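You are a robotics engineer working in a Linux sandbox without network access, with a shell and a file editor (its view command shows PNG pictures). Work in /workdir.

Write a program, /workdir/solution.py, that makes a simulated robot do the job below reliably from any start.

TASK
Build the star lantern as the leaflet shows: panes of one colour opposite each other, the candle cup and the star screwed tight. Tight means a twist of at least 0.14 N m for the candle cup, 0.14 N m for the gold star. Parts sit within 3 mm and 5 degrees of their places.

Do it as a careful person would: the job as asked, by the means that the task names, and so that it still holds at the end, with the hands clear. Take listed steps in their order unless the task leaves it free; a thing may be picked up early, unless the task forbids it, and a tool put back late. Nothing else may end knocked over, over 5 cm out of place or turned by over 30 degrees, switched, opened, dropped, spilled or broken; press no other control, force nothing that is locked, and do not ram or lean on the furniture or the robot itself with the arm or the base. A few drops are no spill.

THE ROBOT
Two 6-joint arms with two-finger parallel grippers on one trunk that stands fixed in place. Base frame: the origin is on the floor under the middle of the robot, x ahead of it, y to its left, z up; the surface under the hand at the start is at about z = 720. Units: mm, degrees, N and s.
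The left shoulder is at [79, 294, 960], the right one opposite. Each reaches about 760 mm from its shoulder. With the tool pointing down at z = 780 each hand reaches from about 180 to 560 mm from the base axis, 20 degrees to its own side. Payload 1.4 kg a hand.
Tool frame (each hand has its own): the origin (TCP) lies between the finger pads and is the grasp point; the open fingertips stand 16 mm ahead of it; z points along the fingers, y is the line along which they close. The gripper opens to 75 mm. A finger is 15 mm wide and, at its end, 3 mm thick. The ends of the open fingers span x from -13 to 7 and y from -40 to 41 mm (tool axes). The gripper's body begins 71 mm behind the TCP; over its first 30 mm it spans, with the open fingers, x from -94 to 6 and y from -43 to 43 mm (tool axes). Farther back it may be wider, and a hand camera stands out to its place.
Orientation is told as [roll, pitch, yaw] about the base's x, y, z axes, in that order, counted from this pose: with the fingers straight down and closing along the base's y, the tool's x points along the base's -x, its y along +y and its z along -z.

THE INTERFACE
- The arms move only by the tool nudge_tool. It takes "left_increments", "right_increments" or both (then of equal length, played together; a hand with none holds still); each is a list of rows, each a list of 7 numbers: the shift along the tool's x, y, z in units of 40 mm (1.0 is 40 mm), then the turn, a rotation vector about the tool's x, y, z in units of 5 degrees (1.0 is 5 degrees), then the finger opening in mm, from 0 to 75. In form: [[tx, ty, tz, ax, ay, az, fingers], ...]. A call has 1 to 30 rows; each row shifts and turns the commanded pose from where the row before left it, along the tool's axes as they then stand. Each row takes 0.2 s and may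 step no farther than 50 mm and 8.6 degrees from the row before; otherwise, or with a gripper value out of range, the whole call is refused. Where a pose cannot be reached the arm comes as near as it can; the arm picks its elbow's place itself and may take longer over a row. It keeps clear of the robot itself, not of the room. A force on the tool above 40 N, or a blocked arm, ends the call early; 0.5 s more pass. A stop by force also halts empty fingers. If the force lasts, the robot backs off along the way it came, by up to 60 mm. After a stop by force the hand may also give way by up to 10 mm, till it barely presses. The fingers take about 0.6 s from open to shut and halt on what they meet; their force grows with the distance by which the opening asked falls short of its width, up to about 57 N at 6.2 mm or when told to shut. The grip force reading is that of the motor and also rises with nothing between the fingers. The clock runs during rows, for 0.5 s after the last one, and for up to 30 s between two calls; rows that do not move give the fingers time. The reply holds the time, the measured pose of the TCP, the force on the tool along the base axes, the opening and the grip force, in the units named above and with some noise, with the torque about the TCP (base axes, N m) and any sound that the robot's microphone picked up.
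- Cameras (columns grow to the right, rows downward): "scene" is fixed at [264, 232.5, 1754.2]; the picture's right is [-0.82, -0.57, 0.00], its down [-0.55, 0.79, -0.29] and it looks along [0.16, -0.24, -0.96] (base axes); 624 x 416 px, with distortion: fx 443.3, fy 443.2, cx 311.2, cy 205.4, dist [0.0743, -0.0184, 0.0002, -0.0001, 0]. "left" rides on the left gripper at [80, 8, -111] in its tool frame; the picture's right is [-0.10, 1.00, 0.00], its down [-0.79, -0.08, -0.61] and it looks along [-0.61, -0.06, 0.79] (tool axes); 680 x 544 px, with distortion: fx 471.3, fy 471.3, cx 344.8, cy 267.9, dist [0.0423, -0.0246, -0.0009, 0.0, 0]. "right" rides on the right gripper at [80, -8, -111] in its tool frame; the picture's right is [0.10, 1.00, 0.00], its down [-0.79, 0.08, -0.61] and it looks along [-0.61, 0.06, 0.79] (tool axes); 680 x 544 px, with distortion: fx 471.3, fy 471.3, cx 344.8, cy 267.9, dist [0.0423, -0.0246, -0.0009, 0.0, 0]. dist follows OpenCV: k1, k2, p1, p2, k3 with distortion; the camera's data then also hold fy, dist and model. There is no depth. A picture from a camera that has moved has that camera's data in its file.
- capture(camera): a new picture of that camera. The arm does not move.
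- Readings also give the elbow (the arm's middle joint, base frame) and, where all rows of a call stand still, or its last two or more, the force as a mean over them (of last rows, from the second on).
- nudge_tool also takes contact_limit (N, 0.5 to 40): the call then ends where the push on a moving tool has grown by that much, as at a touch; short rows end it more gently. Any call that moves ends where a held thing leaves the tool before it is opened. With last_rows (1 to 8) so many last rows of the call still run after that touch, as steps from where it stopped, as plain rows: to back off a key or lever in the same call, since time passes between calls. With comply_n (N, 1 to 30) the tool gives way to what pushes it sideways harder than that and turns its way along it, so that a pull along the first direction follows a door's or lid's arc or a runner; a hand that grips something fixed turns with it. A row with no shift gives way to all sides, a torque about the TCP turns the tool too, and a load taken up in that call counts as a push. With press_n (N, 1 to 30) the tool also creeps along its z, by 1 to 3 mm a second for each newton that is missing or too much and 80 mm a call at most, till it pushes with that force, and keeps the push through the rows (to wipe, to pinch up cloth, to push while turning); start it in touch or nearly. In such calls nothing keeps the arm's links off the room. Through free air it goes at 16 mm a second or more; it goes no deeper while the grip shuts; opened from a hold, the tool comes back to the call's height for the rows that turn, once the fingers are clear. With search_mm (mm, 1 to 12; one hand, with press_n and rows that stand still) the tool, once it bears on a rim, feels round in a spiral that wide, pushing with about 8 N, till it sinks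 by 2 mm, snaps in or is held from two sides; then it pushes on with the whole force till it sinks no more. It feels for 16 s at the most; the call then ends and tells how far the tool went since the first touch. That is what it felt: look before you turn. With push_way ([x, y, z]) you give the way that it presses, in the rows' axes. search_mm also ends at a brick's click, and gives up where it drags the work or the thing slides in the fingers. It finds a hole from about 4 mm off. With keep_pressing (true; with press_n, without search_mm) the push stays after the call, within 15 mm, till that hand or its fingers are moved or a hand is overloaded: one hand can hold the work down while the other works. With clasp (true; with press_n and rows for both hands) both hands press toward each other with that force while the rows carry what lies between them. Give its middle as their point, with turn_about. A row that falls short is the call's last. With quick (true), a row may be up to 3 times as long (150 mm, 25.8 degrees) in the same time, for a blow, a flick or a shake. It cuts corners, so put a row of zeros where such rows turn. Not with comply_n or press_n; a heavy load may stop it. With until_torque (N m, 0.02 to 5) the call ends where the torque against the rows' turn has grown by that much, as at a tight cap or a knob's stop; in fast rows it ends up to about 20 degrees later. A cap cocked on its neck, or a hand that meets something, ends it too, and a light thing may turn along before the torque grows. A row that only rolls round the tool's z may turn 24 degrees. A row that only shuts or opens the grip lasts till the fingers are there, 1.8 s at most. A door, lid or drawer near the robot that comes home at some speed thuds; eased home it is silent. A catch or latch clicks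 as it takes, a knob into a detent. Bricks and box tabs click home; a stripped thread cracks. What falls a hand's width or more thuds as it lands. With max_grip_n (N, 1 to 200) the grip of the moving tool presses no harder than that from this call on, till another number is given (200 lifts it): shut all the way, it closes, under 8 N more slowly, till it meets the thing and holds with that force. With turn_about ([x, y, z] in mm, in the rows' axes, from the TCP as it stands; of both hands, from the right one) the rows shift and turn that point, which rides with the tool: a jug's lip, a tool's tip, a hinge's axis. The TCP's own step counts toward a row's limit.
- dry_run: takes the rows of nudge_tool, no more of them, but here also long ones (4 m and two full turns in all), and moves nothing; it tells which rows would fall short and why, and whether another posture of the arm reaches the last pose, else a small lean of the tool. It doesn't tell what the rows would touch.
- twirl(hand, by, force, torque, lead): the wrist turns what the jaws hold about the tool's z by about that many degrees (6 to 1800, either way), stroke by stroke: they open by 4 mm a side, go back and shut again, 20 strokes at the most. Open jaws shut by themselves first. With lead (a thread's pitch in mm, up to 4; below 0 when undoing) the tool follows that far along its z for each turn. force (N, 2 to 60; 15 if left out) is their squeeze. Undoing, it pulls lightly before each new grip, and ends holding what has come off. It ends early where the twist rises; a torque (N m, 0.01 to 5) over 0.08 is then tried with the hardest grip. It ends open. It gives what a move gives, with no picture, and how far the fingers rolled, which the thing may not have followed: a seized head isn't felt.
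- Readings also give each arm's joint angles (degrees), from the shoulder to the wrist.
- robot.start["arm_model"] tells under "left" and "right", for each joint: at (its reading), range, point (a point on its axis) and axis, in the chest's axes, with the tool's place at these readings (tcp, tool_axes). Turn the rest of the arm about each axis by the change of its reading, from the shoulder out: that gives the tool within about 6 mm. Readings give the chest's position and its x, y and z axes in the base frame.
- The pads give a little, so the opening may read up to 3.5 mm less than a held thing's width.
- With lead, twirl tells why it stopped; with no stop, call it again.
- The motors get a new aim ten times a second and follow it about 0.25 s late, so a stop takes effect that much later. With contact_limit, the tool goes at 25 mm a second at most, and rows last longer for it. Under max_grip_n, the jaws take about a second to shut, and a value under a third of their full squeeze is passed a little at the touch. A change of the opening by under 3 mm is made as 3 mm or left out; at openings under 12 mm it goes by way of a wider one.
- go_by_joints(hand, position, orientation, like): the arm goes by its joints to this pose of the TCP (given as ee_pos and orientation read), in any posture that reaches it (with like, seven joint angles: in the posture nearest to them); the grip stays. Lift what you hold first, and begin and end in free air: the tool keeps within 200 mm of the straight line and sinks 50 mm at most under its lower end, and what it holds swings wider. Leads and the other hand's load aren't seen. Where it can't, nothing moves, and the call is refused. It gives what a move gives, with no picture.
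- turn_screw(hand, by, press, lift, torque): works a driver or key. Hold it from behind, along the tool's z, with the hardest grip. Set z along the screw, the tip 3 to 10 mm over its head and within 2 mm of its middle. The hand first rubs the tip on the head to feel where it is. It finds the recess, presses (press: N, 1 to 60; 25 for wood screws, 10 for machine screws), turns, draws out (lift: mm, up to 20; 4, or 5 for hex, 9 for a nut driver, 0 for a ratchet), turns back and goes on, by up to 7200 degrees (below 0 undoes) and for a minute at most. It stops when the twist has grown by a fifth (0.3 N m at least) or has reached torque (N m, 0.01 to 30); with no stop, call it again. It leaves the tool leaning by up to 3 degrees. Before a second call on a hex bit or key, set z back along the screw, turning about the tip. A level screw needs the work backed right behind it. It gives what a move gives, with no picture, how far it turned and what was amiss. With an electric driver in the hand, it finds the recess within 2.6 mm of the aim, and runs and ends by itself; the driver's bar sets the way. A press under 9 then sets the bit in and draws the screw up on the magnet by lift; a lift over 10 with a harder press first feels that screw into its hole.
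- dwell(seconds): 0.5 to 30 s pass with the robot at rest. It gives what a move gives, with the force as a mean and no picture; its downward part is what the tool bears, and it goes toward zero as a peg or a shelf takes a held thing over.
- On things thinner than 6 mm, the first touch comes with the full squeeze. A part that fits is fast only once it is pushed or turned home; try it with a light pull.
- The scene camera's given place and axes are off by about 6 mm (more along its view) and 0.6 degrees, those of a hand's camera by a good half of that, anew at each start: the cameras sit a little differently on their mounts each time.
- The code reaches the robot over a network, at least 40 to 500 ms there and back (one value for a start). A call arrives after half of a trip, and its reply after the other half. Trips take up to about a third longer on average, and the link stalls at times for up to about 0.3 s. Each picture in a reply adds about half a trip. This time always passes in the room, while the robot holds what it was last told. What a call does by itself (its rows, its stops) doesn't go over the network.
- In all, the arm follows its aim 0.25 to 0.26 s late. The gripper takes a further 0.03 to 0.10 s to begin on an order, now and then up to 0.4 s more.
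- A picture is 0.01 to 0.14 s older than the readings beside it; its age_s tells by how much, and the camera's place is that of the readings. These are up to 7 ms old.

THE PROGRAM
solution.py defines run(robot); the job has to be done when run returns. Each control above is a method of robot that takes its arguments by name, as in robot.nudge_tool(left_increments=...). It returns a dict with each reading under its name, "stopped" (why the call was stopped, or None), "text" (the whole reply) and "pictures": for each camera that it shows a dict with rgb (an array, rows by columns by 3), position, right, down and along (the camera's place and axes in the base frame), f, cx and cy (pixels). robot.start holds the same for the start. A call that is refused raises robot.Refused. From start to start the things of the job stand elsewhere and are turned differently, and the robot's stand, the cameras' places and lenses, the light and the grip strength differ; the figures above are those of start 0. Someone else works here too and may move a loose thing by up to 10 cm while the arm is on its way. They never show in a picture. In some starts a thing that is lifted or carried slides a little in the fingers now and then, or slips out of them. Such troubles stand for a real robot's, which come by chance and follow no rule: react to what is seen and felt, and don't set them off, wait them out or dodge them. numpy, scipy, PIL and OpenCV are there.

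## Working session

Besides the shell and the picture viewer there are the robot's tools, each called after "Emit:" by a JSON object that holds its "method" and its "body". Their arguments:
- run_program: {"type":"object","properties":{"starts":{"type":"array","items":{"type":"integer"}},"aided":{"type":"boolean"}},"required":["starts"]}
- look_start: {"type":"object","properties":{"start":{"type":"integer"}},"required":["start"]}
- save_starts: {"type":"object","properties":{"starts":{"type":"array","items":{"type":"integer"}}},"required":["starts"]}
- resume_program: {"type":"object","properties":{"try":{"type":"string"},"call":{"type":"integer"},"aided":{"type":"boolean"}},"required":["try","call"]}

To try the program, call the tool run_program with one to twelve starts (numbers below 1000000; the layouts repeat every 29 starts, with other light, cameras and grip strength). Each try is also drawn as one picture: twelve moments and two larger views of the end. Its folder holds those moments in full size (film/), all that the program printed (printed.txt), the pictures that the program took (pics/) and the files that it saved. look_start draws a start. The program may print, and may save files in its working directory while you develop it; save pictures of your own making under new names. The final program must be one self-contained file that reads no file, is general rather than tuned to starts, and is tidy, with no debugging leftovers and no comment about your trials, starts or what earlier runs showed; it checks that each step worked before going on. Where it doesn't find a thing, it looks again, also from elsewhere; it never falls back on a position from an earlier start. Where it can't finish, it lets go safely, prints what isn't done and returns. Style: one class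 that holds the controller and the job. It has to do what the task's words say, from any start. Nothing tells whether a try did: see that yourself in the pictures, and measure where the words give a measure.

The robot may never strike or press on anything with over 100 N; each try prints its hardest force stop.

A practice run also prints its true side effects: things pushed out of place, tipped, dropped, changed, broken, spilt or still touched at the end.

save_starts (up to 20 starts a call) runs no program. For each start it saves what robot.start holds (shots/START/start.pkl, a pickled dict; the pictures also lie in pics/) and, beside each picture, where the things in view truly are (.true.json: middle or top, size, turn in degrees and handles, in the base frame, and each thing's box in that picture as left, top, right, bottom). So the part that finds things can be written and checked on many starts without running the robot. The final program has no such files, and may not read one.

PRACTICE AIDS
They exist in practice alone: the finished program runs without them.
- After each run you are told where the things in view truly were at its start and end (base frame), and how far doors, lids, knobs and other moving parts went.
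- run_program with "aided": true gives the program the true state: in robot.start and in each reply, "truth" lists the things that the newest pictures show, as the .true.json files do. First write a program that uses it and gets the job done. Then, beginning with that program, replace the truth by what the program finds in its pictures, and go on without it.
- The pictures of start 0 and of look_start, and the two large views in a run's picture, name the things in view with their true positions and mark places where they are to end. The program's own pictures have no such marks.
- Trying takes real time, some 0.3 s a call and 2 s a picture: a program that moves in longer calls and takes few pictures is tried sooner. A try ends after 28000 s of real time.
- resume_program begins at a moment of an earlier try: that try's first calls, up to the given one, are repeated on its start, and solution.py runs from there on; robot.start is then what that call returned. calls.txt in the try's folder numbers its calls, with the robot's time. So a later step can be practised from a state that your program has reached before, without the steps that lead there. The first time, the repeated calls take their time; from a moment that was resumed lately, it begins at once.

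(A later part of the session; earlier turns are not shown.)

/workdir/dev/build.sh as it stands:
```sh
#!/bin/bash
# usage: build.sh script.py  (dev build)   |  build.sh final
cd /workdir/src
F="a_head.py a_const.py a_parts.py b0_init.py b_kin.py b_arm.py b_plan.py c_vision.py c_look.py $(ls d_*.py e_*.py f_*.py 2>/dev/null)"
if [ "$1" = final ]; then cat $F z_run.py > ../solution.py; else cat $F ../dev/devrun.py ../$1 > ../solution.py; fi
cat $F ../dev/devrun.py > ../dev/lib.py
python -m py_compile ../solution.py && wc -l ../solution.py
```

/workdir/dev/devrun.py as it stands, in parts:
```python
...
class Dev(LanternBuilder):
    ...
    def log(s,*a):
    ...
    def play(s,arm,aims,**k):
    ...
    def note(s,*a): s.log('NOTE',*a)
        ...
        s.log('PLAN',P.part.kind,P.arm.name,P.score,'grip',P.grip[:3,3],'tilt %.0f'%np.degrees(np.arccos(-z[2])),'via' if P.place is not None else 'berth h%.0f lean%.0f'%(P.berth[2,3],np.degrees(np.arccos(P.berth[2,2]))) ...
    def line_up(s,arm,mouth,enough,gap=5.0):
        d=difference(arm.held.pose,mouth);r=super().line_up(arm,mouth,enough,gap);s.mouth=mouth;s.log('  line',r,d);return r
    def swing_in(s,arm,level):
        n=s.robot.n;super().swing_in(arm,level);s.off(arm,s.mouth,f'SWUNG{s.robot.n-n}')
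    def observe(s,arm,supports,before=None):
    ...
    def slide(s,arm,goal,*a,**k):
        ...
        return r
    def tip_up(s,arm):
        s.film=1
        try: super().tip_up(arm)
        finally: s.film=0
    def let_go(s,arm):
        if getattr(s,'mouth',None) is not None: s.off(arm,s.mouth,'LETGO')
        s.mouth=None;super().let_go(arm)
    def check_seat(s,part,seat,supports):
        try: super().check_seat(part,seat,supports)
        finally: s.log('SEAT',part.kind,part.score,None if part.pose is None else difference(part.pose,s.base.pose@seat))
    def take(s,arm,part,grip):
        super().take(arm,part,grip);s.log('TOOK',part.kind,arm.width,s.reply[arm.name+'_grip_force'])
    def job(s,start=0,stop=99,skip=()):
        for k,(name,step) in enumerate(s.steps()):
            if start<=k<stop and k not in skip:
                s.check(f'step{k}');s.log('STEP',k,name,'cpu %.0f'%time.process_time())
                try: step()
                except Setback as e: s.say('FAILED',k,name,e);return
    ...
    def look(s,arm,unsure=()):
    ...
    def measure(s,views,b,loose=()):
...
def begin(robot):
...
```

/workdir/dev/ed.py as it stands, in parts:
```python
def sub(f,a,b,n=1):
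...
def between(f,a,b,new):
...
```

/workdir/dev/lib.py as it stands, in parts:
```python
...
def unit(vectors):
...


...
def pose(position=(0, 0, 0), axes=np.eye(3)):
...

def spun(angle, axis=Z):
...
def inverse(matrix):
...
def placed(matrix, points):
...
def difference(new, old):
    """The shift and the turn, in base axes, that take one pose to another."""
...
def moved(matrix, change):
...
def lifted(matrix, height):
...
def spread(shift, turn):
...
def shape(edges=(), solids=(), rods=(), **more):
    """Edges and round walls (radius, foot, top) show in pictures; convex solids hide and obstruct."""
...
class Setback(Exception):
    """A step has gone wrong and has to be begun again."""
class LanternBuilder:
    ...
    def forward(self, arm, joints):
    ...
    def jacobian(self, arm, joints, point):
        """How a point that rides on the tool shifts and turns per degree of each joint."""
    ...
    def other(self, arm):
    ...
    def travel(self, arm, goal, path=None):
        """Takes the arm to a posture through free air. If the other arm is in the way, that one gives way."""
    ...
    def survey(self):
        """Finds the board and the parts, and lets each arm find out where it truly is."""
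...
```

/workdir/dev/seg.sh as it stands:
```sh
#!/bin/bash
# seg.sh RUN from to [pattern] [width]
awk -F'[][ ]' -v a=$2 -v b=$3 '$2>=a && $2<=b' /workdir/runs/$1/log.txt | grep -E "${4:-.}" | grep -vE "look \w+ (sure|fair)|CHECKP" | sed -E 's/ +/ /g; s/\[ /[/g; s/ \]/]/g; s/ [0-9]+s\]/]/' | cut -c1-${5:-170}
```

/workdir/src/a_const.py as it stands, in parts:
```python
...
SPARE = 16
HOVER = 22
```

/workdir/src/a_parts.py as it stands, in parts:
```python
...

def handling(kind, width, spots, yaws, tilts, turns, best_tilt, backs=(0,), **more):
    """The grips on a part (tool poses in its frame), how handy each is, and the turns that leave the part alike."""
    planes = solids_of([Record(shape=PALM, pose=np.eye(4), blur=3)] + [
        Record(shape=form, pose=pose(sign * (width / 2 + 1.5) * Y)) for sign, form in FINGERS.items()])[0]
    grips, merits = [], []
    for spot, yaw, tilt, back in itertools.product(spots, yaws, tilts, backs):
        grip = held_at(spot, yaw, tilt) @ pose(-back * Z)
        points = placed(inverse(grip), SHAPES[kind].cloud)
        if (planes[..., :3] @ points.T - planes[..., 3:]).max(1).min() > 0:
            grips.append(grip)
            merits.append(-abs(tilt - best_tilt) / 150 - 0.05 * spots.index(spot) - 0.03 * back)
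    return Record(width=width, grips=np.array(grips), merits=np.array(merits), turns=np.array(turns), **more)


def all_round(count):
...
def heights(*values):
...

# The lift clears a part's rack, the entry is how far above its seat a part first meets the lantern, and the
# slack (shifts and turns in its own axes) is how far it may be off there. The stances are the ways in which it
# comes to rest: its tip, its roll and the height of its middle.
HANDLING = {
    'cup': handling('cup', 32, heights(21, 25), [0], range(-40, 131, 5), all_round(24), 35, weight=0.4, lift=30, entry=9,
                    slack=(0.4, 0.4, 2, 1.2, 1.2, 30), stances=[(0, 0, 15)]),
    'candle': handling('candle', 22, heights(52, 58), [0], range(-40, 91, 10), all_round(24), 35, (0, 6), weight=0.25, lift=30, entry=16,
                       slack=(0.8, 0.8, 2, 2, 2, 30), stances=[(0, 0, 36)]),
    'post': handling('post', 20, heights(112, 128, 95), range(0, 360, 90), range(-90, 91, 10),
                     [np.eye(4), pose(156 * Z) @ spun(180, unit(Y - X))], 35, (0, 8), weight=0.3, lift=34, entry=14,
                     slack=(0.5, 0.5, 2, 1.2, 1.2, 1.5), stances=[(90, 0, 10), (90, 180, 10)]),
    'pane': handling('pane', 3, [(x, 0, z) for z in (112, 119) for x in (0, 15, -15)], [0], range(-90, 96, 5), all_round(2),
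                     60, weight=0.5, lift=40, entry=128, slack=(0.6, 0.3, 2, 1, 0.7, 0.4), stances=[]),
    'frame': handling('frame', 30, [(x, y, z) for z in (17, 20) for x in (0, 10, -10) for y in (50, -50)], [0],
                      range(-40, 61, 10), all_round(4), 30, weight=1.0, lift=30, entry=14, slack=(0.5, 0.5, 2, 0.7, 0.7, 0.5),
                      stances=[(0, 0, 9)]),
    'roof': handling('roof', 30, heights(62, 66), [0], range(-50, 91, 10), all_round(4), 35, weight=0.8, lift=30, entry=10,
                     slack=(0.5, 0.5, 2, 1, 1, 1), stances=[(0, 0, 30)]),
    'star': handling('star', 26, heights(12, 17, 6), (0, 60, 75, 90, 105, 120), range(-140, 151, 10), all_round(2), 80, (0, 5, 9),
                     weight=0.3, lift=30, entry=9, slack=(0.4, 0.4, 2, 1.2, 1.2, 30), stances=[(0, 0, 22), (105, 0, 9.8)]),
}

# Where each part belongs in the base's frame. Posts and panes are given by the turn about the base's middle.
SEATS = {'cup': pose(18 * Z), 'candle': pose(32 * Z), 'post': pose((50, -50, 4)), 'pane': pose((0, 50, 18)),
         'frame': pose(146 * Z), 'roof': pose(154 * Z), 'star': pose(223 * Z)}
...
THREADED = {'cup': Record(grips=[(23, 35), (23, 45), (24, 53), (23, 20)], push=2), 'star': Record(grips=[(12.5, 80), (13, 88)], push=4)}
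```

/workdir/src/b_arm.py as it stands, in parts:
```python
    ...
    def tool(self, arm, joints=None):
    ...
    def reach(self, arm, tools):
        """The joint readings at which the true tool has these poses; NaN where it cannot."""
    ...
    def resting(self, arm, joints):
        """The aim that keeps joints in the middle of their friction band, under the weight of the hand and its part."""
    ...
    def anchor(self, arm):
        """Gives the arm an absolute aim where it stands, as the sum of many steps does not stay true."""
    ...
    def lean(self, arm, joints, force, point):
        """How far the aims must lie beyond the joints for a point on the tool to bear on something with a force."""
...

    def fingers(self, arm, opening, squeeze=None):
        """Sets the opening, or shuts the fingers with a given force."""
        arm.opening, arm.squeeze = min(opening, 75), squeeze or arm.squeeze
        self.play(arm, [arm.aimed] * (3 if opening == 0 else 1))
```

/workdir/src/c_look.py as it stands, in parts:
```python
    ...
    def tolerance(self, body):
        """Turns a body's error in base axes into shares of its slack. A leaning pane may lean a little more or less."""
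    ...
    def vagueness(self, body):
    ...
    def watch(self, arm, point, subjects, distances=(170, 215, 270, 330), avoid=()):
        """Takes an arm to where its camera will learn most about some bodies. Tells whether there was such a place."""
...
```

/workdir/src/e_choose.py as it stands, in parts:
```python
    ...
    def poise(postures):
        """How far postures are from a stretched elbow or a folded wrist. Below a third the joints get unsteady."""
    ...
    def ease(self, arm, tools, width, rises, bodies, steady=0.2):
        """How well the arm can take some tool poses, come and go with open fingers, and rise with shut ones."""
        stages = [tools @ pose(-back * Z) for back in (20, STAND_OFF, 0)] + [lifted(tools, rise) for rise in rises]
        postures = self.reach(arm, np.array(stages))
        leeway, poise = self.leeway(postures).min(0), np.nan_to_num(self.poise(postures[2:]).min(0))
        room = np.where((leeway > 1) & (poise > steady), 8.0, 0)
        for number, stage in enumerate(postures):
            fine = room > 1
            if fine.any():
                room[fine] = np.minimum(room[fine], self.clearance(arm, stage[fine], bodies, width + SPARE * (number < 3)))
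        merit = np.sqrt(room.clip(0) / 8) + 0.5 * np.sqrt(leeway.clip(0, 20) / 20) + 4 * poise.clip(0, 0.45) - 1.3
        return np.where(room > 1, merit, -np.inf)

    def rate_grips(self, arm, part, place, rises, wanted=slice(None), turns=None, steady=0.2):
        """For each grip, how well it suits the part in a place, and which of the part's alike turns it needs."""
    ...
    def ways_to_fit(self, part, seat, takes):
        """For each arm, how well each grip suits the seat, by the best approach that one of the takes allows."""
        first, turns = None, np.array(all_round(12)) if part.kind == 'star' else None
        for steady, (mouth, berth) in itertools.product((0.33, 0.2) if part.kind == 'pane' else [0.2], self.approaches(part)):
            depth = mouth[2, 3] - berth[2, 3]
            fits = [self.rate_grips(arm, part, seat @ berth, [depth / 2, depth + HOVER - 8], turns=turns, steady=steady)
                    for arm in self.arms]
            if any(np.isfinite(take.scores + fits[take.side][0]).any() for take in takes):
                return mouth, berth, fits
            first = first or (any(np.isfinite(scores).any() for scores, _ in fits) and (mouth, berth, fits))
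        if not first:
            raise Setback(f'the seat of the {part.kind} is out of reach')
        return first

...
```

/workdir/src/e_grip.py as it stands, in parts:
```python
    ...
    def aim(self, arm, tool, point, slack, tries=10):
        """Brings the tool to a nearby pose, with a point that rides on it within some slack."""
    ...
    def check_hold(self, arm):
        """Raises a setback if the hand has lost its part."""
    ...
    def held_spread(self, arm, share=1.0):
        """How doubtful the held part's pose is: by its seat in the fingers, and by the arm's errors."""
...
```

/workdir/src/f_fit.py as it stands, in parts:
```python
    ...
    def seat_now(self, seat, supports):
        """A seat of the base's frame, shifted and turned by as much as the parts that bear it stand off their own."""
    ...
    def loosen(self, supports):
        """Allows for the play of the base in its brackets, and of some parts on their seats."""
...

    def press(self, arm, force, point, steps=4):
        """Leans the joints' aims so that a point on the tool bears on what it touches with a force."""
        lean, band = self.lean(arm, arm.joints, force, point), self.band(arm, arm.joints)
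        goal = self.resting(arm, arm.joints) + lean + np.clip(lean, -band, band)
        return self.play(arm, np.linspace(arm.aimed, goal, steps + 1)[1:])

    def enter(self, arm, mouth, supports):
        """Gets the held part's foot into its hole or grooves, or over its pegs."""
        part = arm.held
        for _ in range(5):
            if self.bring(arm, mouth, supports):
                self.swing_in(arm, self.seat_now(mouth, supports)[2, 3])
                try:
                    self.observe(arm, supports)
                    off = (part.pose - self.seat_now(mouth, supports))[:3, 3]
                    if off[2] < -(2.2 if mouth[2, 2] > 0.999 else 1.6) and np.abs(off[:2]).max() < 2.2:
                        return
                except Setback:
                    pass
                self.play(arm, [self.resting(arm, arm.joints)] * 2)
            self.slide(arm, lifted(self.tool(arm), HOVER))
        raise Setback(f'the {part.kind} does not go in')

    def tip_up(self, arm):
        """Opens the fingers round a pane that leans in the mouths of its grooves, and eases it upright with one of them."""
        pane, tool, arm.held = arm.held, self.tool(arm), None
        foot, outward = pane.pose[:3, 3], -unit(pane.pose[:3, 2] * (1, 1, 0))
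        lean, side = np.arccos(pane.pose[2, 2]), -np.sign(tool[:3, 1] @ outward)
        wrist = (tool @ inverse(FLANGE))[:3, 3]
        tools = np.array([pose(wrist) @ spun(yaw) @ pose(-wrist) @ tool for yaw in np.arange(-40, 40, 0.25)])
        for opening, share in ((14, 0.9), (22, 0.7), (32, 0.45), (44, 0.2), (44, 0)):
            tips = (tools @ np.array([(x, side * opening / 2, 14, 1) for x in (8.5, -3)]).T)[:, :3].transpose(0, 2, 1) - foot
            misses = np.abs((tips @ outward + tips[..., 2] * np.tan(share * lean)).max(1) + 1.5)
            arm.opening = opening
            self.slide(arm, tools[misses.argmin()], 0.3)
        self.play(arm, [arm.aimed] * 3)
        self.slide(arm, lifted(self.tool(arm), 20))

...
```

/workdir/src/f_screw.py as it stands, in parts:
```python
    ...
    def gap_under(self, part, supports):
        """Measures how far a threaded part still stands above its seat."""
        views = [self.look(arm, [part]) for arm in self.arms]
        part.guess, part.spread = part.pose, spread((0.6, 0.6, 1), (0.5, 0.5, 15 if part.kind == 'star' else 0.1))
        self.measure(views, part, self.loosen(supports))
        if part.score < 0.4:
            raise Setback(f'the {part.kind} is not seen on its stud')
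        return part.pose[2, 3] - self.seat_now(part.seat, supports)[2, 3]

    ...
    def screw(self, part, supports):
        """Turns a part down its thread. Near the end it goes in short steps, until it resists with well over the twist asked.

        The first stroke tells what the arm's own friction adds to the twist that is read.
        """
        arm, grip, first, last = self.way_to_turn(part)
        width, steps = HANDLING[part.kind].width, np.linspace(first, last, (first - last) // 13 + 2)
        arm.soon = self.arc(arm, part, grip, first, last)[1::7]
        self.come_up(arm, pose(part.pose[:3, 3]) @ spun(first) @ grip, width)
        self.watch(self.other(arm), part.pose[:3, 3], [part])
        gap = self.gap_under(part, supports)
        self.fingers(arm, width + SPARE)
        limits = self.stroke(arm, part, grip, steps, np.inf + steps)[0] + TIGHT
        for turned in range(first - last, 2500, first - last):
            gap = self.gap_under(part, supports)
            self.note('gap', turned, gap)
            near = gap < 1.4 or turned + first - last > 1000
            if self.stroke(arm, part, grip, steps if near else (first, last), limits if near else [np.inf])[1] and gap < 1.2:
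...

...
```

```bash
cd /workdir && R=029_start1; dev/seg.sh $R 1180 1900 "line True|SWUNG|STOP|LETGO|SOUND|SEAT|REPORT" 150 | head -30; dev/seg.sh $R 1770 1900 . 150 | tail -12;  python dev/sv.py $R 1051,1052,1057,1069,1070,1799,1800 200 300 4
```

```text
[1460] line True [0.44 -0.93 5.23 -0.59 -0.52 -0.05]
[1463] off SWUNG3 [2.37 4.26 -1.61 0.43 -0.03 0.68] F [-3.4 -1.3 5.3] aim-q [0. 2.2 1.4 0.3 -1.33 0.03] w 2.0
[1602] line True [0.35 -0.01 5.46 -0.49 -0.62 -0.4]
[1603] off SWUNG1 [-1.98 -1.41 -12.28 -1.12 1.18 -0.51] F [1.1 -0.2 2.2] aim-q [0. 1.14 0.01 -0.02 0.19 0.03] w 2.0
[1651] line True [0.68 0.03 5.58 0.77 0.01 -0.07]
[1695] line True [1.14 0.4 5.73 -0.16 -0.58 -0.07]
[1698] off SWUNG3 [4.31 5.37 -1.41 0.72 -0.05 0.36] F [-12.7 0.1 0.7] aim-q [-0.01 2.28 1.42 0.8 -1.06 0.6] w 2.0
[1765] line True [0.16 0.2 5.27 -0.66 -0.46 0.59]
[1789] line True [1. 0.71 4.37 0.02 -0.53 -0.15]
[1790] off SWUNG1 [-2.36 -0.28 -10.23 -0.46 1.3 -0.13] F [-13.4 0.1 -2.7] aim-q [0. 1.13 0.5 -0.71 -0.01 -0.1] w 2.0
[1793] off LETGO [0.79 0.69 -116.73 0.14 0.25 -0.53] F [5.3 -0.5 -0.2] aim-q [0.05 -0.05 0.73 -0.4 -0.08 0.54] w 2.0
[1800] SEAT pane 0.14 [0.32 0.12 0.24 -0. -0.06 0.04]
[1800] REPORT the pane is not on its seat; trying again
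[1789] obs [0.99 0.5 4.39 0.02 -0.53 -0.08] base [-0.54 0.81 -0.48] [0.15 0.04 1.16] [0.06 0.46 0.27]
[1789] line True [1. 0.71 4.37 0.02 -0.53 -0.15]
[1790] off SWUNG1 [-2.36 -0.28 -10.23 -0.46 1.3 -0.13] F [-13.4 0.1 -2.7] aim-q [0. 1.13 0.5 -0.71 -0.01 -0.1] w 2.0
[1792] look right UNSURE 0.0 0 chg [0. 0. 0. 0. 0. 0.] cpu 0.2
[1792] measure pane 0.71 213 chg [0.67 -1.6 -1.2 0.05 -0.06 -0.15] vague 22.83 true [-1.6 0.3 2.9] t1 y90.0
[1792] obs [-1.7 -1.88 -11.44 -0.41 1.25 -0.28] base [-0.3 0.41 -0.54] [0.39 -0.31 0.43] [0.11 -0.13 0.12]
[1793] off LETGO [0.79 0.69 -116.73 0.14 0.25 -0.53] F [5.3 -0.5 -0.2] aim-q [0.05 -0.05 0.73 -0.4 -0.08 0.54] w 2.0
[1800] measure pane 0.14 2 chg [-0.05 0. 0.02 -0. -0.05 -0.29] vague 42.72 true [-0.8 -1.5 0.4] t0 y90.0
[1800] SEAT pane 0.14 [0.32 0.12 0.24 -0. -0.06 0.04]
[1800] REPORT the pane is not on its seat; trying again
[1800] CRASH t on its seat')
[1800] CRASH 8 KeyError()
```

View /workdir/tmp/m.png

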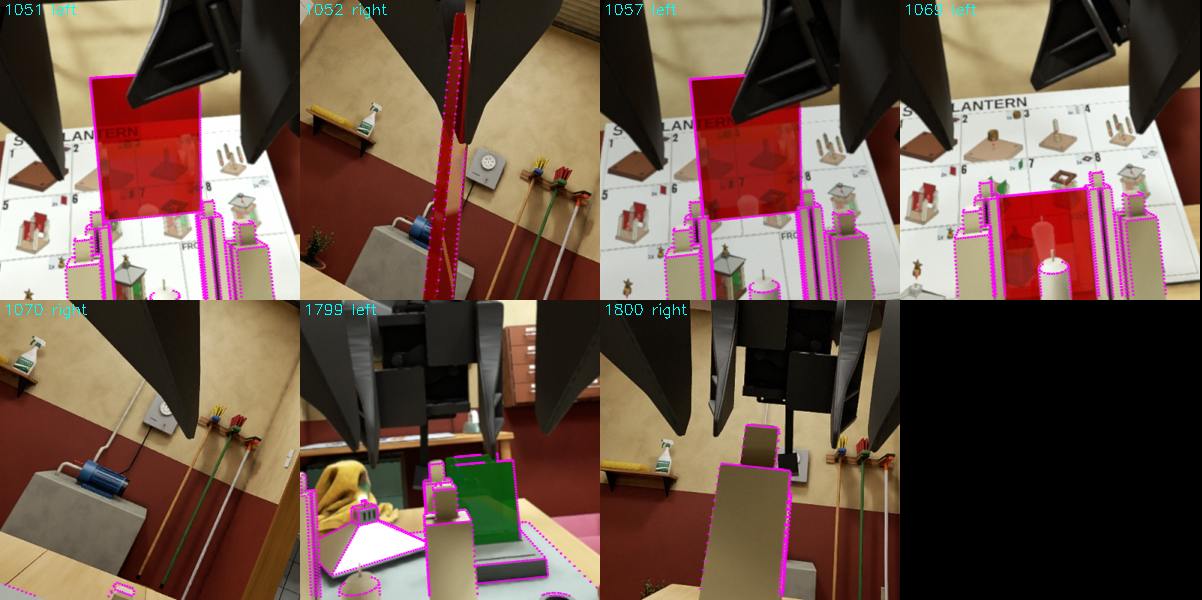

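```bash
cd /workdir && cat src/d_survey.py && cat src/c_vision.py | sed -n 1,400p | grep -n "def \|\"\"\"" 
```

```text
    # ---------------------------------------------------------------- finding the parts

    def survey(self):
        """Finds the board and the parts, and lets each arm find out where it truly is."""
        for arm in self.arms:
            self.find_mount(arm, self.view_of(self.robot.start['pictures'][arm.name], arm.name))
            self.anchor(arm)
        board = self.find_board(self.look_over())
        if board is None:
            for arm in self.arms:
                self.follow(arm, [arm.joints, arm.home])
            board = self.find_board(self.look_over())
        if board is None:
            raise Setback('the board is not to be seen')
        self.board, self.base = self.add('board', board.pose), self.add('base', board.pose)
        self.posts = [self.add('post', board.pose @ pose(socket)) for socket in POST_RACK]
        self.panes = [self.add('pane', board.pose @ pose(slot)) for slot in PANE_RACK]
        for arm in self.arms:
            self.travel(arm, arm.home)
        view = self.look_over()
        self.frame, self.roof, self.candle, self.cup, self.star = loose = [
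            self.add(kind) for kind in ('frame', 'roof', 'candle', 'cup', 'star')]
        for part in loose:
            self.find(view, part)
        self.tell_colours(view)
        for arm in self.arms:
            self.calibrate(arm)

    def calibrate(self, arm):
        """Looks at the board from several sides, until the arm's errors are known."""
        views = []
        for spot in [(0, 0, 0), (-90, 170 * arm.side, 0), (-40, 60 * arm.side, 0), (-60, 0, 0), (0, 0, 0)]:
            if len(views) < 3 and self.watch(arm, placed(self.board.pose, spot), [self.base], (340, 400), views):
                view = self.look(arm, [self.star])
                views += [view] * int(view.sure)
        self.travel(arm, arm.home)

    def tell_colours(self, view):
        """Sorts the panes into the two reddest and the two greenest."""
        redness = self.tint(view, 'red') - self.tint(view, 'green')
        grid = np.mgrid[-40:41:5, -1.5:1.6:3, 10:125:5].reshape(3, -1).T

        def judged(pane):
            points = placed(pane.pose, grid)
            pixels = self.project(view, points[self.visible(view, points, self.known())]).round().astype(int)
            return redness[pixels[:, 1], pixels[:, 0]].sum() / (len(pixels) + 10)

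        for pane, colour in zip(sorted(self.panes, key=judged), ('green', 'green', 'red', 'red')):
            pane.colour = colour

    def locate(self, part):
        """Looks for a part: from above with the arms out of the way, then with the hands' cameras."""
        for arm in self.arms:
            self.travel(arm, arm.home)
        for spot in [None, None, (-120, 0), (-120, -150), (-120, 150), (20, -250), (20, 250), (-230, -100), (-230, 100), (60, 0)]:
            if spot is None:
                view = self.look_over()
            else:
                arm = self.arms[int(spot[1] <= 0)]
                if not self.watch(arm, placed(self.board.pose, (*spot, 0)), [], (300, 360)):
                    continue
                view = self.look(arm)
            if self.find(view, part) and self.inspect(part):
                return
        raise Setback(f'the {part.kind} is not to be found')

    def inspect(self, part):
        """Finds out from close by just how a part rests. Tells whether it is there."""
        believed, middle = part.pose, placed(part.pose, part.shape.middle * Z)
        for arm in sorted(self.arms, key=lambda arm: np.linalg.norm(arm.foot - middle)):
            part.pose, part.firm, part.spread = believed, False, spread(5, 10)
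            if not arm.held and self.watch(arm, middle, [part], (215, 270, 330)):
                view = self.look(arm, [part])
                if view.sure and part.kind != 'star' and self.confirm(view, part):
                    return True
                if view.sure and self.find(view, part, middle) and self.confirm(view, part):
                    return True
        part.pose = None
        return False
5:    def view_of(picture, name):
15:    def project(view, points):
26:    def at_height(view, pixels, height):
27:        """Where the rays through some pixels meet a level plane."""
33:    def visible(self, view, points, bodies):
34:        """Which points lie in the picture with no body in front of them."""
53:    def edge_marks(view, body, spacing):
54:        """Points along a body's edges, with the edges' directions, in the body's frame."""
69:    def outlines(self, view, bodies, others, spacing=5.0):
70:        """For each body, those of its edge marks that the view can see."""
76:    def traced(self, view, body, marks):
77:        """World points, pixels and picture normals of a body's outline at its present pose."""
84:    def nearest_edges(view, pixels, normals, width):
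85:        """How far along each normal the likeliest picture edge lies, and how distinct it is."""
101:    def solve(self, matches, free, width, rounds=2):
102:        """Moves the free cameras and bodies so that matched points land on their picture edges."""
130:    def matched(self, view, body, marks, width):
131:        """Pairs a body's marks with the picture edges within about some width."""
136:    def fit(self, views, bodies, free, others=(), widths=(3, 2, 1.4, 1, 0.8)):
137:        """Refines poses by their edges. Each view and body is told how many marks it has and what share fits."""
155:    def edge_maps(view):
156:        """For eight directions, how near each pixel is to an edge of that direction."""
176:    def search(self, view, bodies, item, starts, radius, others=(), keep=1, fixed=True):
177:        """Slides the outline over the picture from each starting pose of a camera or body. Gives the best poses."""
210:    def match(self, view, bodies, item, starts, radius, others=(), keep=3):
211:        """Searches for a camera's or body's pose in one picture, refines the candidates and keeps the best."""
```

```bash
cd /workdir && python - <<'E'
import sys;sys.path.insert(0,'dev')
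from ed import *
sub('a_const.py',"HOVER = 22\n","")
between('a_parts.py',"# The lift clears a part's rack","# Where each part belongs",'''# The lift clears a part's rack, the entry is how far above its seat a part first meets the lantern, and the
# slack (shifts and turns in its own axes) is how far it may be off there. The part is brought to the hover and
# lined up at the gap, both counted from there. The stances are the ways in which it comes to rest: its tip,
# its roll and the height of its middle.
HANDLING = {
    'cup': handling('cup', 32, heights(21, 25), [0], range(-40, 131, 5), all_round(24), 35, weight=0.4, entry=9,
                    slack=(0.5, 0.5, 2.5, 1.2, 1.2, 30), stances=[(0, 0, 15)]),
    'candle': handling('candle', 22, heights(52, 58), [0], range(-40, 91, 10), all_round(24), 35, (0, 6), weight=0.25,
                       entry=16, slack=(0.8, 0.8, 2.5, 2, 2, 30), stances=[(0, 0, 36)]),
    'post': handling('post', 20, heights(112, 128, 95), range(0, 360, 90), range(-90, 91, 10),
                     [np.eye(4), pose(156 * Z) @ spun(180, unit(Y - X))], 35, (0, 8), weight=0.3, lift=34, entry=14,
                     slack=(0.65, 0.65, 2.5, 1.2, 1.2, 1.5), stances=[(90, 0, 10), (90, 180, 10)]),
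    'pane': handling('pane', 3, [(x, 0, z) for z in (112, 119) for x in (0, 15, -15)], [0], range(-90, 96, 5), all_round(2),
                     60, weight=0.5, lift=40, entry=128, gap=19, hover=28, slack=(0.8, 0.45, 2.5, 1.2, 0.8, 0.4), stances=[]),
    'frame': handling('frame', 30, [(x, y, z) for z in (17, 20) for x in (0, 10, -10) for y in (50, -50)], [0],
                      range(-40, 61, 10), all_round(4), 30, weight=1.0, entry=14, gap=6,
                      slack=(0.65, 0.65, 2.5, 0.8, 0.8, 0.5), stances=[(0, 0, 9)]),
    'roof': handling('roof', 30, heights(62, 66), [0], range(-50, 91, 10), all_round(4), 35, weight=0.8, entry=10, gap=6,
                     slack=(0.6, 0.6, 2.5, 1, 1, 0.8), stances=[(0, 0, 30)]),
    'star': handling('star', 26, heights(12, 17, 6), (0, 60, 75, 90, 105, 120), range(-140, 151, 10), all_round(2), 80, (0, 5, 9),
                     weight=0.3, entry=9, slack=(0.5, 0.5, 2.5, 1.2, 1.2, 30), stances=[(0, 0, 22), (105, 0, 9.8)]),
}

''')
sub('a_parts.py',"best_tilt, backs=(0,), **more):","best_tilt, backs=(0,), lift=30, gap=5, hover=22, **more):")
sub('a_parts.py',"merits=np.array(merits), turns=np.array(turns), **more)","merits=np.array(merits), turns=np.array(turns), lift=lift, gap=gap,\n                  hover=hover, **more)")
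sub('e_choose.py',"self.poise(postures[2:]).min(0)","self.poise(postures[2:-1]).min(0)")
sub('e_choose.py','''            fits = [self.rate_grips(arm, part, seat @ berth, [depth / 2, depth + HOVER - 8], turns=turns, steady=steady)
                    for arm in self.arms]
''','''            rises = [depth / 2, depth + way.gap, depth + way.hover]
            fits = [self.rate_grips(arm, part, seat @ berth, rises, turns=turns, steady=steady) for arm in self.arms]
''')
sub('e_choose.py',"first, turns = None, np.array(all_round(12)) if part.kind == 'star' else None","way, first, turns = HANDLING[part.kind], None, np.array(all_round(12)) if part.kind == 'star' else None")
between('f_fit.py','    def line_up(','    def press(','''    def line_up(self, arm, mouth, enough):
        """Holds the part above where it meets the lantern, so that the shoulder alone will swing it in.

        A pane has to pass between the posts' tenons on the way. Tells whether the part was there already.
        """
        part = arm.held
        goal = self.reach(arm, mouth @ inverse(arm.grasp))
        if np.isnan(goal).any():
            raise Setback(f'the seat of the {part.kind} is out of reach with this grip')
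        swing = self.jacobian(arm, goal, mouth[:3, 3])[:, 1]
        above = self.tool(arm, goal + HANDLING[part.kind].gap / swing[2] * np.eye(6)[1])
        if part.kind == 'pane':
            above = moved(above, -10 * (swing[:3] @ mouth[:3, 0]) / swing[2] * mouth[:3, 0])
        along_swing = np.eye(6)
        along_swing[:2, 2] = -swing[:2] / swing[2]
        weights = self.tolerance(part) @ along_swing
        if np.linalg.norm(weights @ difference(above @ arm.grasp, part.pose)) < enough:
            return True
        self.aim(arm, above, (above @ arm.grasp)[:3, 3], weights, 8)
        return False

    def bring(self, arm, mouth, supports):
        """Carries the held part over where it meets the lantern and lines it up, as seen from two sides.

        Gives its last measurement, or None if it could not be lined up.
        """
        part, before, views = arm.held, None, []
        self.travel(arm, self.reach(arm, lifted(self.seat_now(mouth, supports), HANDLING[part.kind].hover) @ inverse(arm.grasp)))
        view = self.look(arm)
        part.guess, part.spread = part.pose, self.held_spread(arm)
        self.measure([view], part, self.loosen(supports))
        part.pose, part.spread = part.guess, 3 * part.doubt
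        for last in (False, True):
            self.watch(self.other(arm), part.pose[:3, 3] + 10 * Z, [part], avoid=views)
            for attempt in range(7):
                view = self.observe(arm, supports, before)
                last = last or self.vagueness(part) < 0.5
                ready = self.line_up(arm, self.seat_now(mouth, supports), (1.4 if last else 3) + 0.3 * attempt)
                if ready:
                    break
            before, views, part.spread = (inverse(self.forward(arm, arm.joints)) @ part.pose, part.doubt), [view], 3 * part.doubt
            if last:
                return before if ready else None

    def wiggles(self, arm, size):
        """Turns of single joints, to and fro, that shift the held part's foot sideways by about some millimetres."""
        part, band, turns = arm.held, self.band(arm, arm.joints), []
        effects = self.jacobian(arm, arm.joints, part.pose[:3, 3]) * np.array([1, 1, 1, 0.3, 0.3, 1.5])[:, None]
        across = unit(np.cross(Z, part.pose[:3, 0]))
        for direction in [across] if part.kind == 'pane' else [across, part.pose[:3, 0]]:
            gains = np.abs(direction @ effects[:3])
            joint = (gains / (np.linalg.norm(effects, axis=0) + 0.3) * (1, 0, 0, 1, 1, 1)).argmax()
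            turn = (band[joint] + min(size / gains[joint], 2.5)) * np.eye(6)[joint]
            turns += [share * turn for share in (0.6, 0.8, 1, 1, -0.5, -0.7, -0.85, -1, -1, 0.6, 0)]
        return turns

    def swing_in(self, arm, level, sink):
        """Lowers the held part with the shoulder alone, wiggling it if it is held up. Tells whether it has sunk that far."""
        part, shoulder = arm.held, np.eye(6)[1]
        rate = -self.jacobian(arm, arm.joints, part.pose[:3, 3])[2, 1]
        start, band = self.resting(arm, arm.joints), self.band(arm, arm.joints)[1]
        turn, depth = 0.8 * band, part.pose[2, 3] - level
        for beyond, size in ((6, 0), (10, 2.5), (14, 4.5)):
            turns = np.linspace(turn, band + (depth + beyond) / rate, 3 if size else 4 + int(depth / 3))
            aims = [start + turn * shoulder for turn in turns]
            self.play(arm, aims + ([aims[-1] + wiggle for wiggle in self.wiggles(arm, size)] if size else []))
            self.check_hold(arm)
            turn = turns[-1]
            if part.pose[2, 3] < level - sink:
                return True
        return False

''')
between('f_fit.py','    def enter(self','    def tip_up','''    def enter(self, arm, mouth, supports):
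        """Gets the held part's foot into its hole or grooves, or over its pegs.

        A part that goes in deep tells by the readings; with a leaning pane or a thread it takes a look.
        """
        part, leans = arm.held, mouth[2, 2] < 0.999
        shallow = leans or part.kind in THREADED
        for _ in range(6):
            before = self.bring(arm, mouth, supports)
            if before:
                if self.swing_in(arm, self.seat_now(mouth, supports)[2, 3], 4.5 if shallow else 6) and not shallow:
                    return
                try:
                    self.observe(arm, supports, (before[0], before[1] + spread(0.8, 0.4)))
                    off = (part.pose - self.seat_now(mouth, supports))[:3, 3]
                    if off[2] < -(0.9 if leans else 2.2) and np.abs(off[:2]).max() < 3:
                        return
                except Setback:
                    pass
                self.relax(arm)
            self.slide(arm, lifted(self.tool(arm), HANDLING[part.kind].hover + self.seat_now(mouth, supports)[2, 3] - part.pose[2, 3]))
        raise Setback(f'the {part.kind} does not go in')

''')
sub('f_fit.py',"        pane, tool, arm.held = arm.held, self.tool(arm), None\n","        pane, tool, arm.held, arm.bias = arm.held, lifted(self.tool(arm), -3), None, np.zeros(6)\n        self.relax(arm)\n")
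between('f_fit.py','    def check_seat(',None,'''    def sits(self, part, seat, supports, arms):
        """Whether a part is seen in its place, within the play of its seat."""
        part.pose = part.guess = lifted(self.seat_now(seat, supports), 4 * (part.kind in THREADED and part.seat is None))
        part.spread = spread((1, 1, 2), (0.7, 0.7, 15 if part.kind == 'star' else 3))
        self.measure([self.look(arm, [part]) for arm in arms], part, self.loosen(supports))
        off = np.abs(difference(part.pose, part.guess))
        return part.score > 0.45 and part.marks > 20 and off[:3].max() < 2.5 and off[3:5 + (part.kind == 'post')].max() < 4

    def check_seat(self, part, seat, supports):
        """Looks whether a part that has been let go sits in its place. If so, it belongs to the lantern from now on."""
        for arm in [None, *self.arms]:
            if arm:
                part.pose, part.spread = part.guess, spread(2, 2)
                self.watch(arm, placed(part.pose, 1.5 * part.shape.middle * Z), [part], (215, 270, 330))
            if self.sits(part, seat, supports, [arm] if arm else self.arms):
                part.seat, part.carrier, part.firm = seat, self.base, True
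                self.base.riders.append(part)
                return
        part.firm = False
        raise Setback(f'the {part.kind} is not on its seat')
''')
sub('b_arm.py','    def fingers(self','''    def relax(self, arm):
        """Lets the arm rest where it stands, without pushing."""
        self.play(arm, [self.resting(arm, arm.joints)] * 2)

    def fingers(self''')
sub('e_grip.py',"self.play(arm, [self.resting(arm, arm.joints)] * 2)","self.relax(arm)")
sub('f_screw.py',"self.play(arm, [self.resting(arm, arm.joints)] * 2)","self.relax(arm)")
sub('f_screw.py','''        for turned in range(first - last, 2500, first - last):
            gap = self.gap_under(part, supports)
            self.note('gap', turned, gap)
''','''        for number, turned in enumerate(range(first - last, 2500, first - last)):
            gap = self.gap_under(part, supports) if gap < 2.4 or number % 3 == 0 else gap - 1.25 * (first - last) / 360
            self.note('gap', turned, gap)
''')
sub('dev/devrun.py',"def line_up(s,arm,mouth,enough,gap=5.0):","def line_up(s,arm,mouth,enough):")
sub('dev/devrun.py',"super().line_up(arm,mouth,enough,gap)","super().line_up(arm,mouth,enough)")
sub('dev/devrun.py',"""    def swing_in(s,arm,level):
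        n=s.robot.n;super().swing_in(arm,level);s.off(arm,s.mouth,f'SWUNG{s.robot.n-n}')""","""    def swing_in(s,arm,level,sink):
        n=s.robot.n;r=super().swing_in(arm,level,sink);s.off(arm,s.mouth,f'SWUNG{s.robot.n-n} {r}');return r""")
sub('dev/devrun.py',"s.log('TOOK',part.kind,arm.width,s.reply[arm.name+'_grip_force'])","""s.log('TOOK',part.kind,arm.width,s.reply[arm.name+'_grip_force'])
        if getattr(s,'weigh',0) and part.kind in ('frame','roof','pane'):
            s.slide(arm,lifted(s.tool(arm),25));s.anchor(arm);q=arm.joints;a=s.resting(arm,q);b=s.band(arm,q)*(0,0,0,1,0,0);e=[]
            for w in (1,-1):
                s.play(arm,[*np.linspace(arm.aimed,a+w*2.2*b,8)[1:],a+w*2.2*b]);e.append((arm.aimed-a-(arm.joints-q))[3])
            s.relax(arm);per=s.lean(arm,q,Z,placed(part.pose,part.shape.middle*Z))[3];s.log('WEIGH',part.kind,HANDLING[part.kind].weight+np.mean(e)/per,'per',per,'half',(e[0]-e[1])/2,b[3])""")
sub('dev/devrun.py',"        s.film=1\n","        s.film=0\n")
E
grep -n HOVER src/*.py; cat > t/j2.py <<'E'
def run(robot):
    n=int(os.getcwd().split('start')[-1]);L=begin(robot);L.weigh=1;L.survey();L.log([p.colour for p in L.panes])
    if n in (3,5,6): L.job(3,11)
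    else: L.job(3,15,skip=(7,8,9,10))
E
dev/build.sh t/j2.py; python dev/pl6.py 9 0 3 1 4 26 10 25; python dev/pl.py 2 7 11 | cut -c1-700
```

```text
1990 ../solution.py
9 [510.  10.] l 3.5 t60 h128 l8 p0.61 | r 3.8 t50 h0 l0 p0.74 | r 3.4 t50 h0 l0 p0.58 | r 3.9 t40 h0 l0 p0.76
0 [560.  10.] l 3.5 t70 h128 l12 p0.50 | r 3.6 t60 h0 l0 p0.60 | r 3.4 t60 h0 l0 p0.59 | r 3.9 t50 h0 l0 p0.72
3 [560.  60.] l 3.7 t70 h128 l12 p0.47 | r 3.0 t60 h0 l0 p0.49 | l 3.3 t70 h8 l0 p0.97 | r 3.7 t55 h0 l0 p0.65
1 [610. -40.] r 3.3 t75 h128 l20 p0.41 | r 2.8 t75 h8 l0 p0.44 | r 3.4 t60 h0 l0 p0.57 | r 3.8 t55 h0 l0 p0.72
4 [610. -90.] r 3.9 t65 h128 l24 p0.54 | r 4.0 t60 h128 l-8 p0.61 | r 3.7 t60 h0 l0 p0.70 | r 3.9 t50 h0 l0 p0.73
26 [ 610. -140.] r 3.8 t60 h128 l24 p0.53 | r 3.8 t60 h128 l-8 p0.58 | r 3.8 t55 h0 l0 p0.73 | r 3.9 t50 h0 l0 p0.81
10 [660. -90.] r 3.8 t60 h128 l32 p0.51 | r 4.0 t65 h128 l-16 p0.58 | r 3.2 t65 h0 l0 p0.63 | r 3.7 t60 h0 l0 p0.70
25 [660.  10.] r 3.3 t70 h128 l32 p0.43 | r 3.3 t80 h128 l-8 p0.45 | r 3.0 t80 h16 l0 p0.52 | r 3.2 t65 h0 l0 p0.63
{'cup': 70, 'candle': 56, 'post': 444, 'pane': 206, 'frame': 120, 'roof': 30, 'star': 1165}
2 B=560,10 | cup l3.9 (1s) | cand l4.0 (1s) | post0 l4.3 (1s) | post90 l3.9 (0s) | post-90 l4.3 (0s) | post180 l3.5 (0s) | pane-90 l3.5 h128 lean12 @0,0,112 t70 (0s) | pane90 r3.6 h0 lean0 @15,0,119 t60 (0s) | pane0 r3.4 h0 lean0 @0,0,119 t60 (0s) | pane180 r3.9 h0 lean0 @15,0,112 t50 (0s) | fram l3.4 (0s) | roof r3.9 (0s) | star r3.4 (4s)
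7 B=610,-40 | cup r3.9 (1s) | cand r4.0 (1s) | post0 r3.8 (1s) | post90 l2.7 (0s) | post-90 l4.3 (0s) | post180 l3.5 (0s) | pane-90 r3.3 h128 lean20 @0,0,112 t75 (0s) | pane90 r2.8 h8 lean0 @0,0,119 t75 (0s) | pane0 r3.4 h0 lean0 @0,0,119 t60 (0s) | pane180 r3.8 h0 lean0 @15,0,119 t55 (0s) | fram l3.1> l3.2 (0s) | roof r3.8 (0s) | star r2.5 (3s)
11 B=610,-90 | cup r3.9 (1s) | cand r4.0 (1s) | post0 r3.9 (1s) | post90 l3.0> l2.7 (2s) | post-90 r3.9 (0s) | post180 r3.2> r2.9 (3s) | pane-90 r3.9 h128 lean24 @0,0,112 t65 (0s) | pane90 r4.0 h128 lean8 @0,0,112 t60 (1s) | pane0 r3.7 h0 lean0 @15,0,119 t60 (0s) | pane180 r3.9 h0 lean0 @15,0,112 t50 (0s) | fram l3.1> r3.4 (1s) | roof r3.9 (0s) | star r1.7> l3.5 (8s)
```

```bash
cd /workdir && sed -i "s/(0.5, 0.5, 15 if part.kind == 'star' else 0.1)/(0.5, 0.5, 25 if part.kind == 'star' else 0.1)/" src/f_screw.py && dev/build.sh t/j2.py
```

```text
1990 ../solution.py
```

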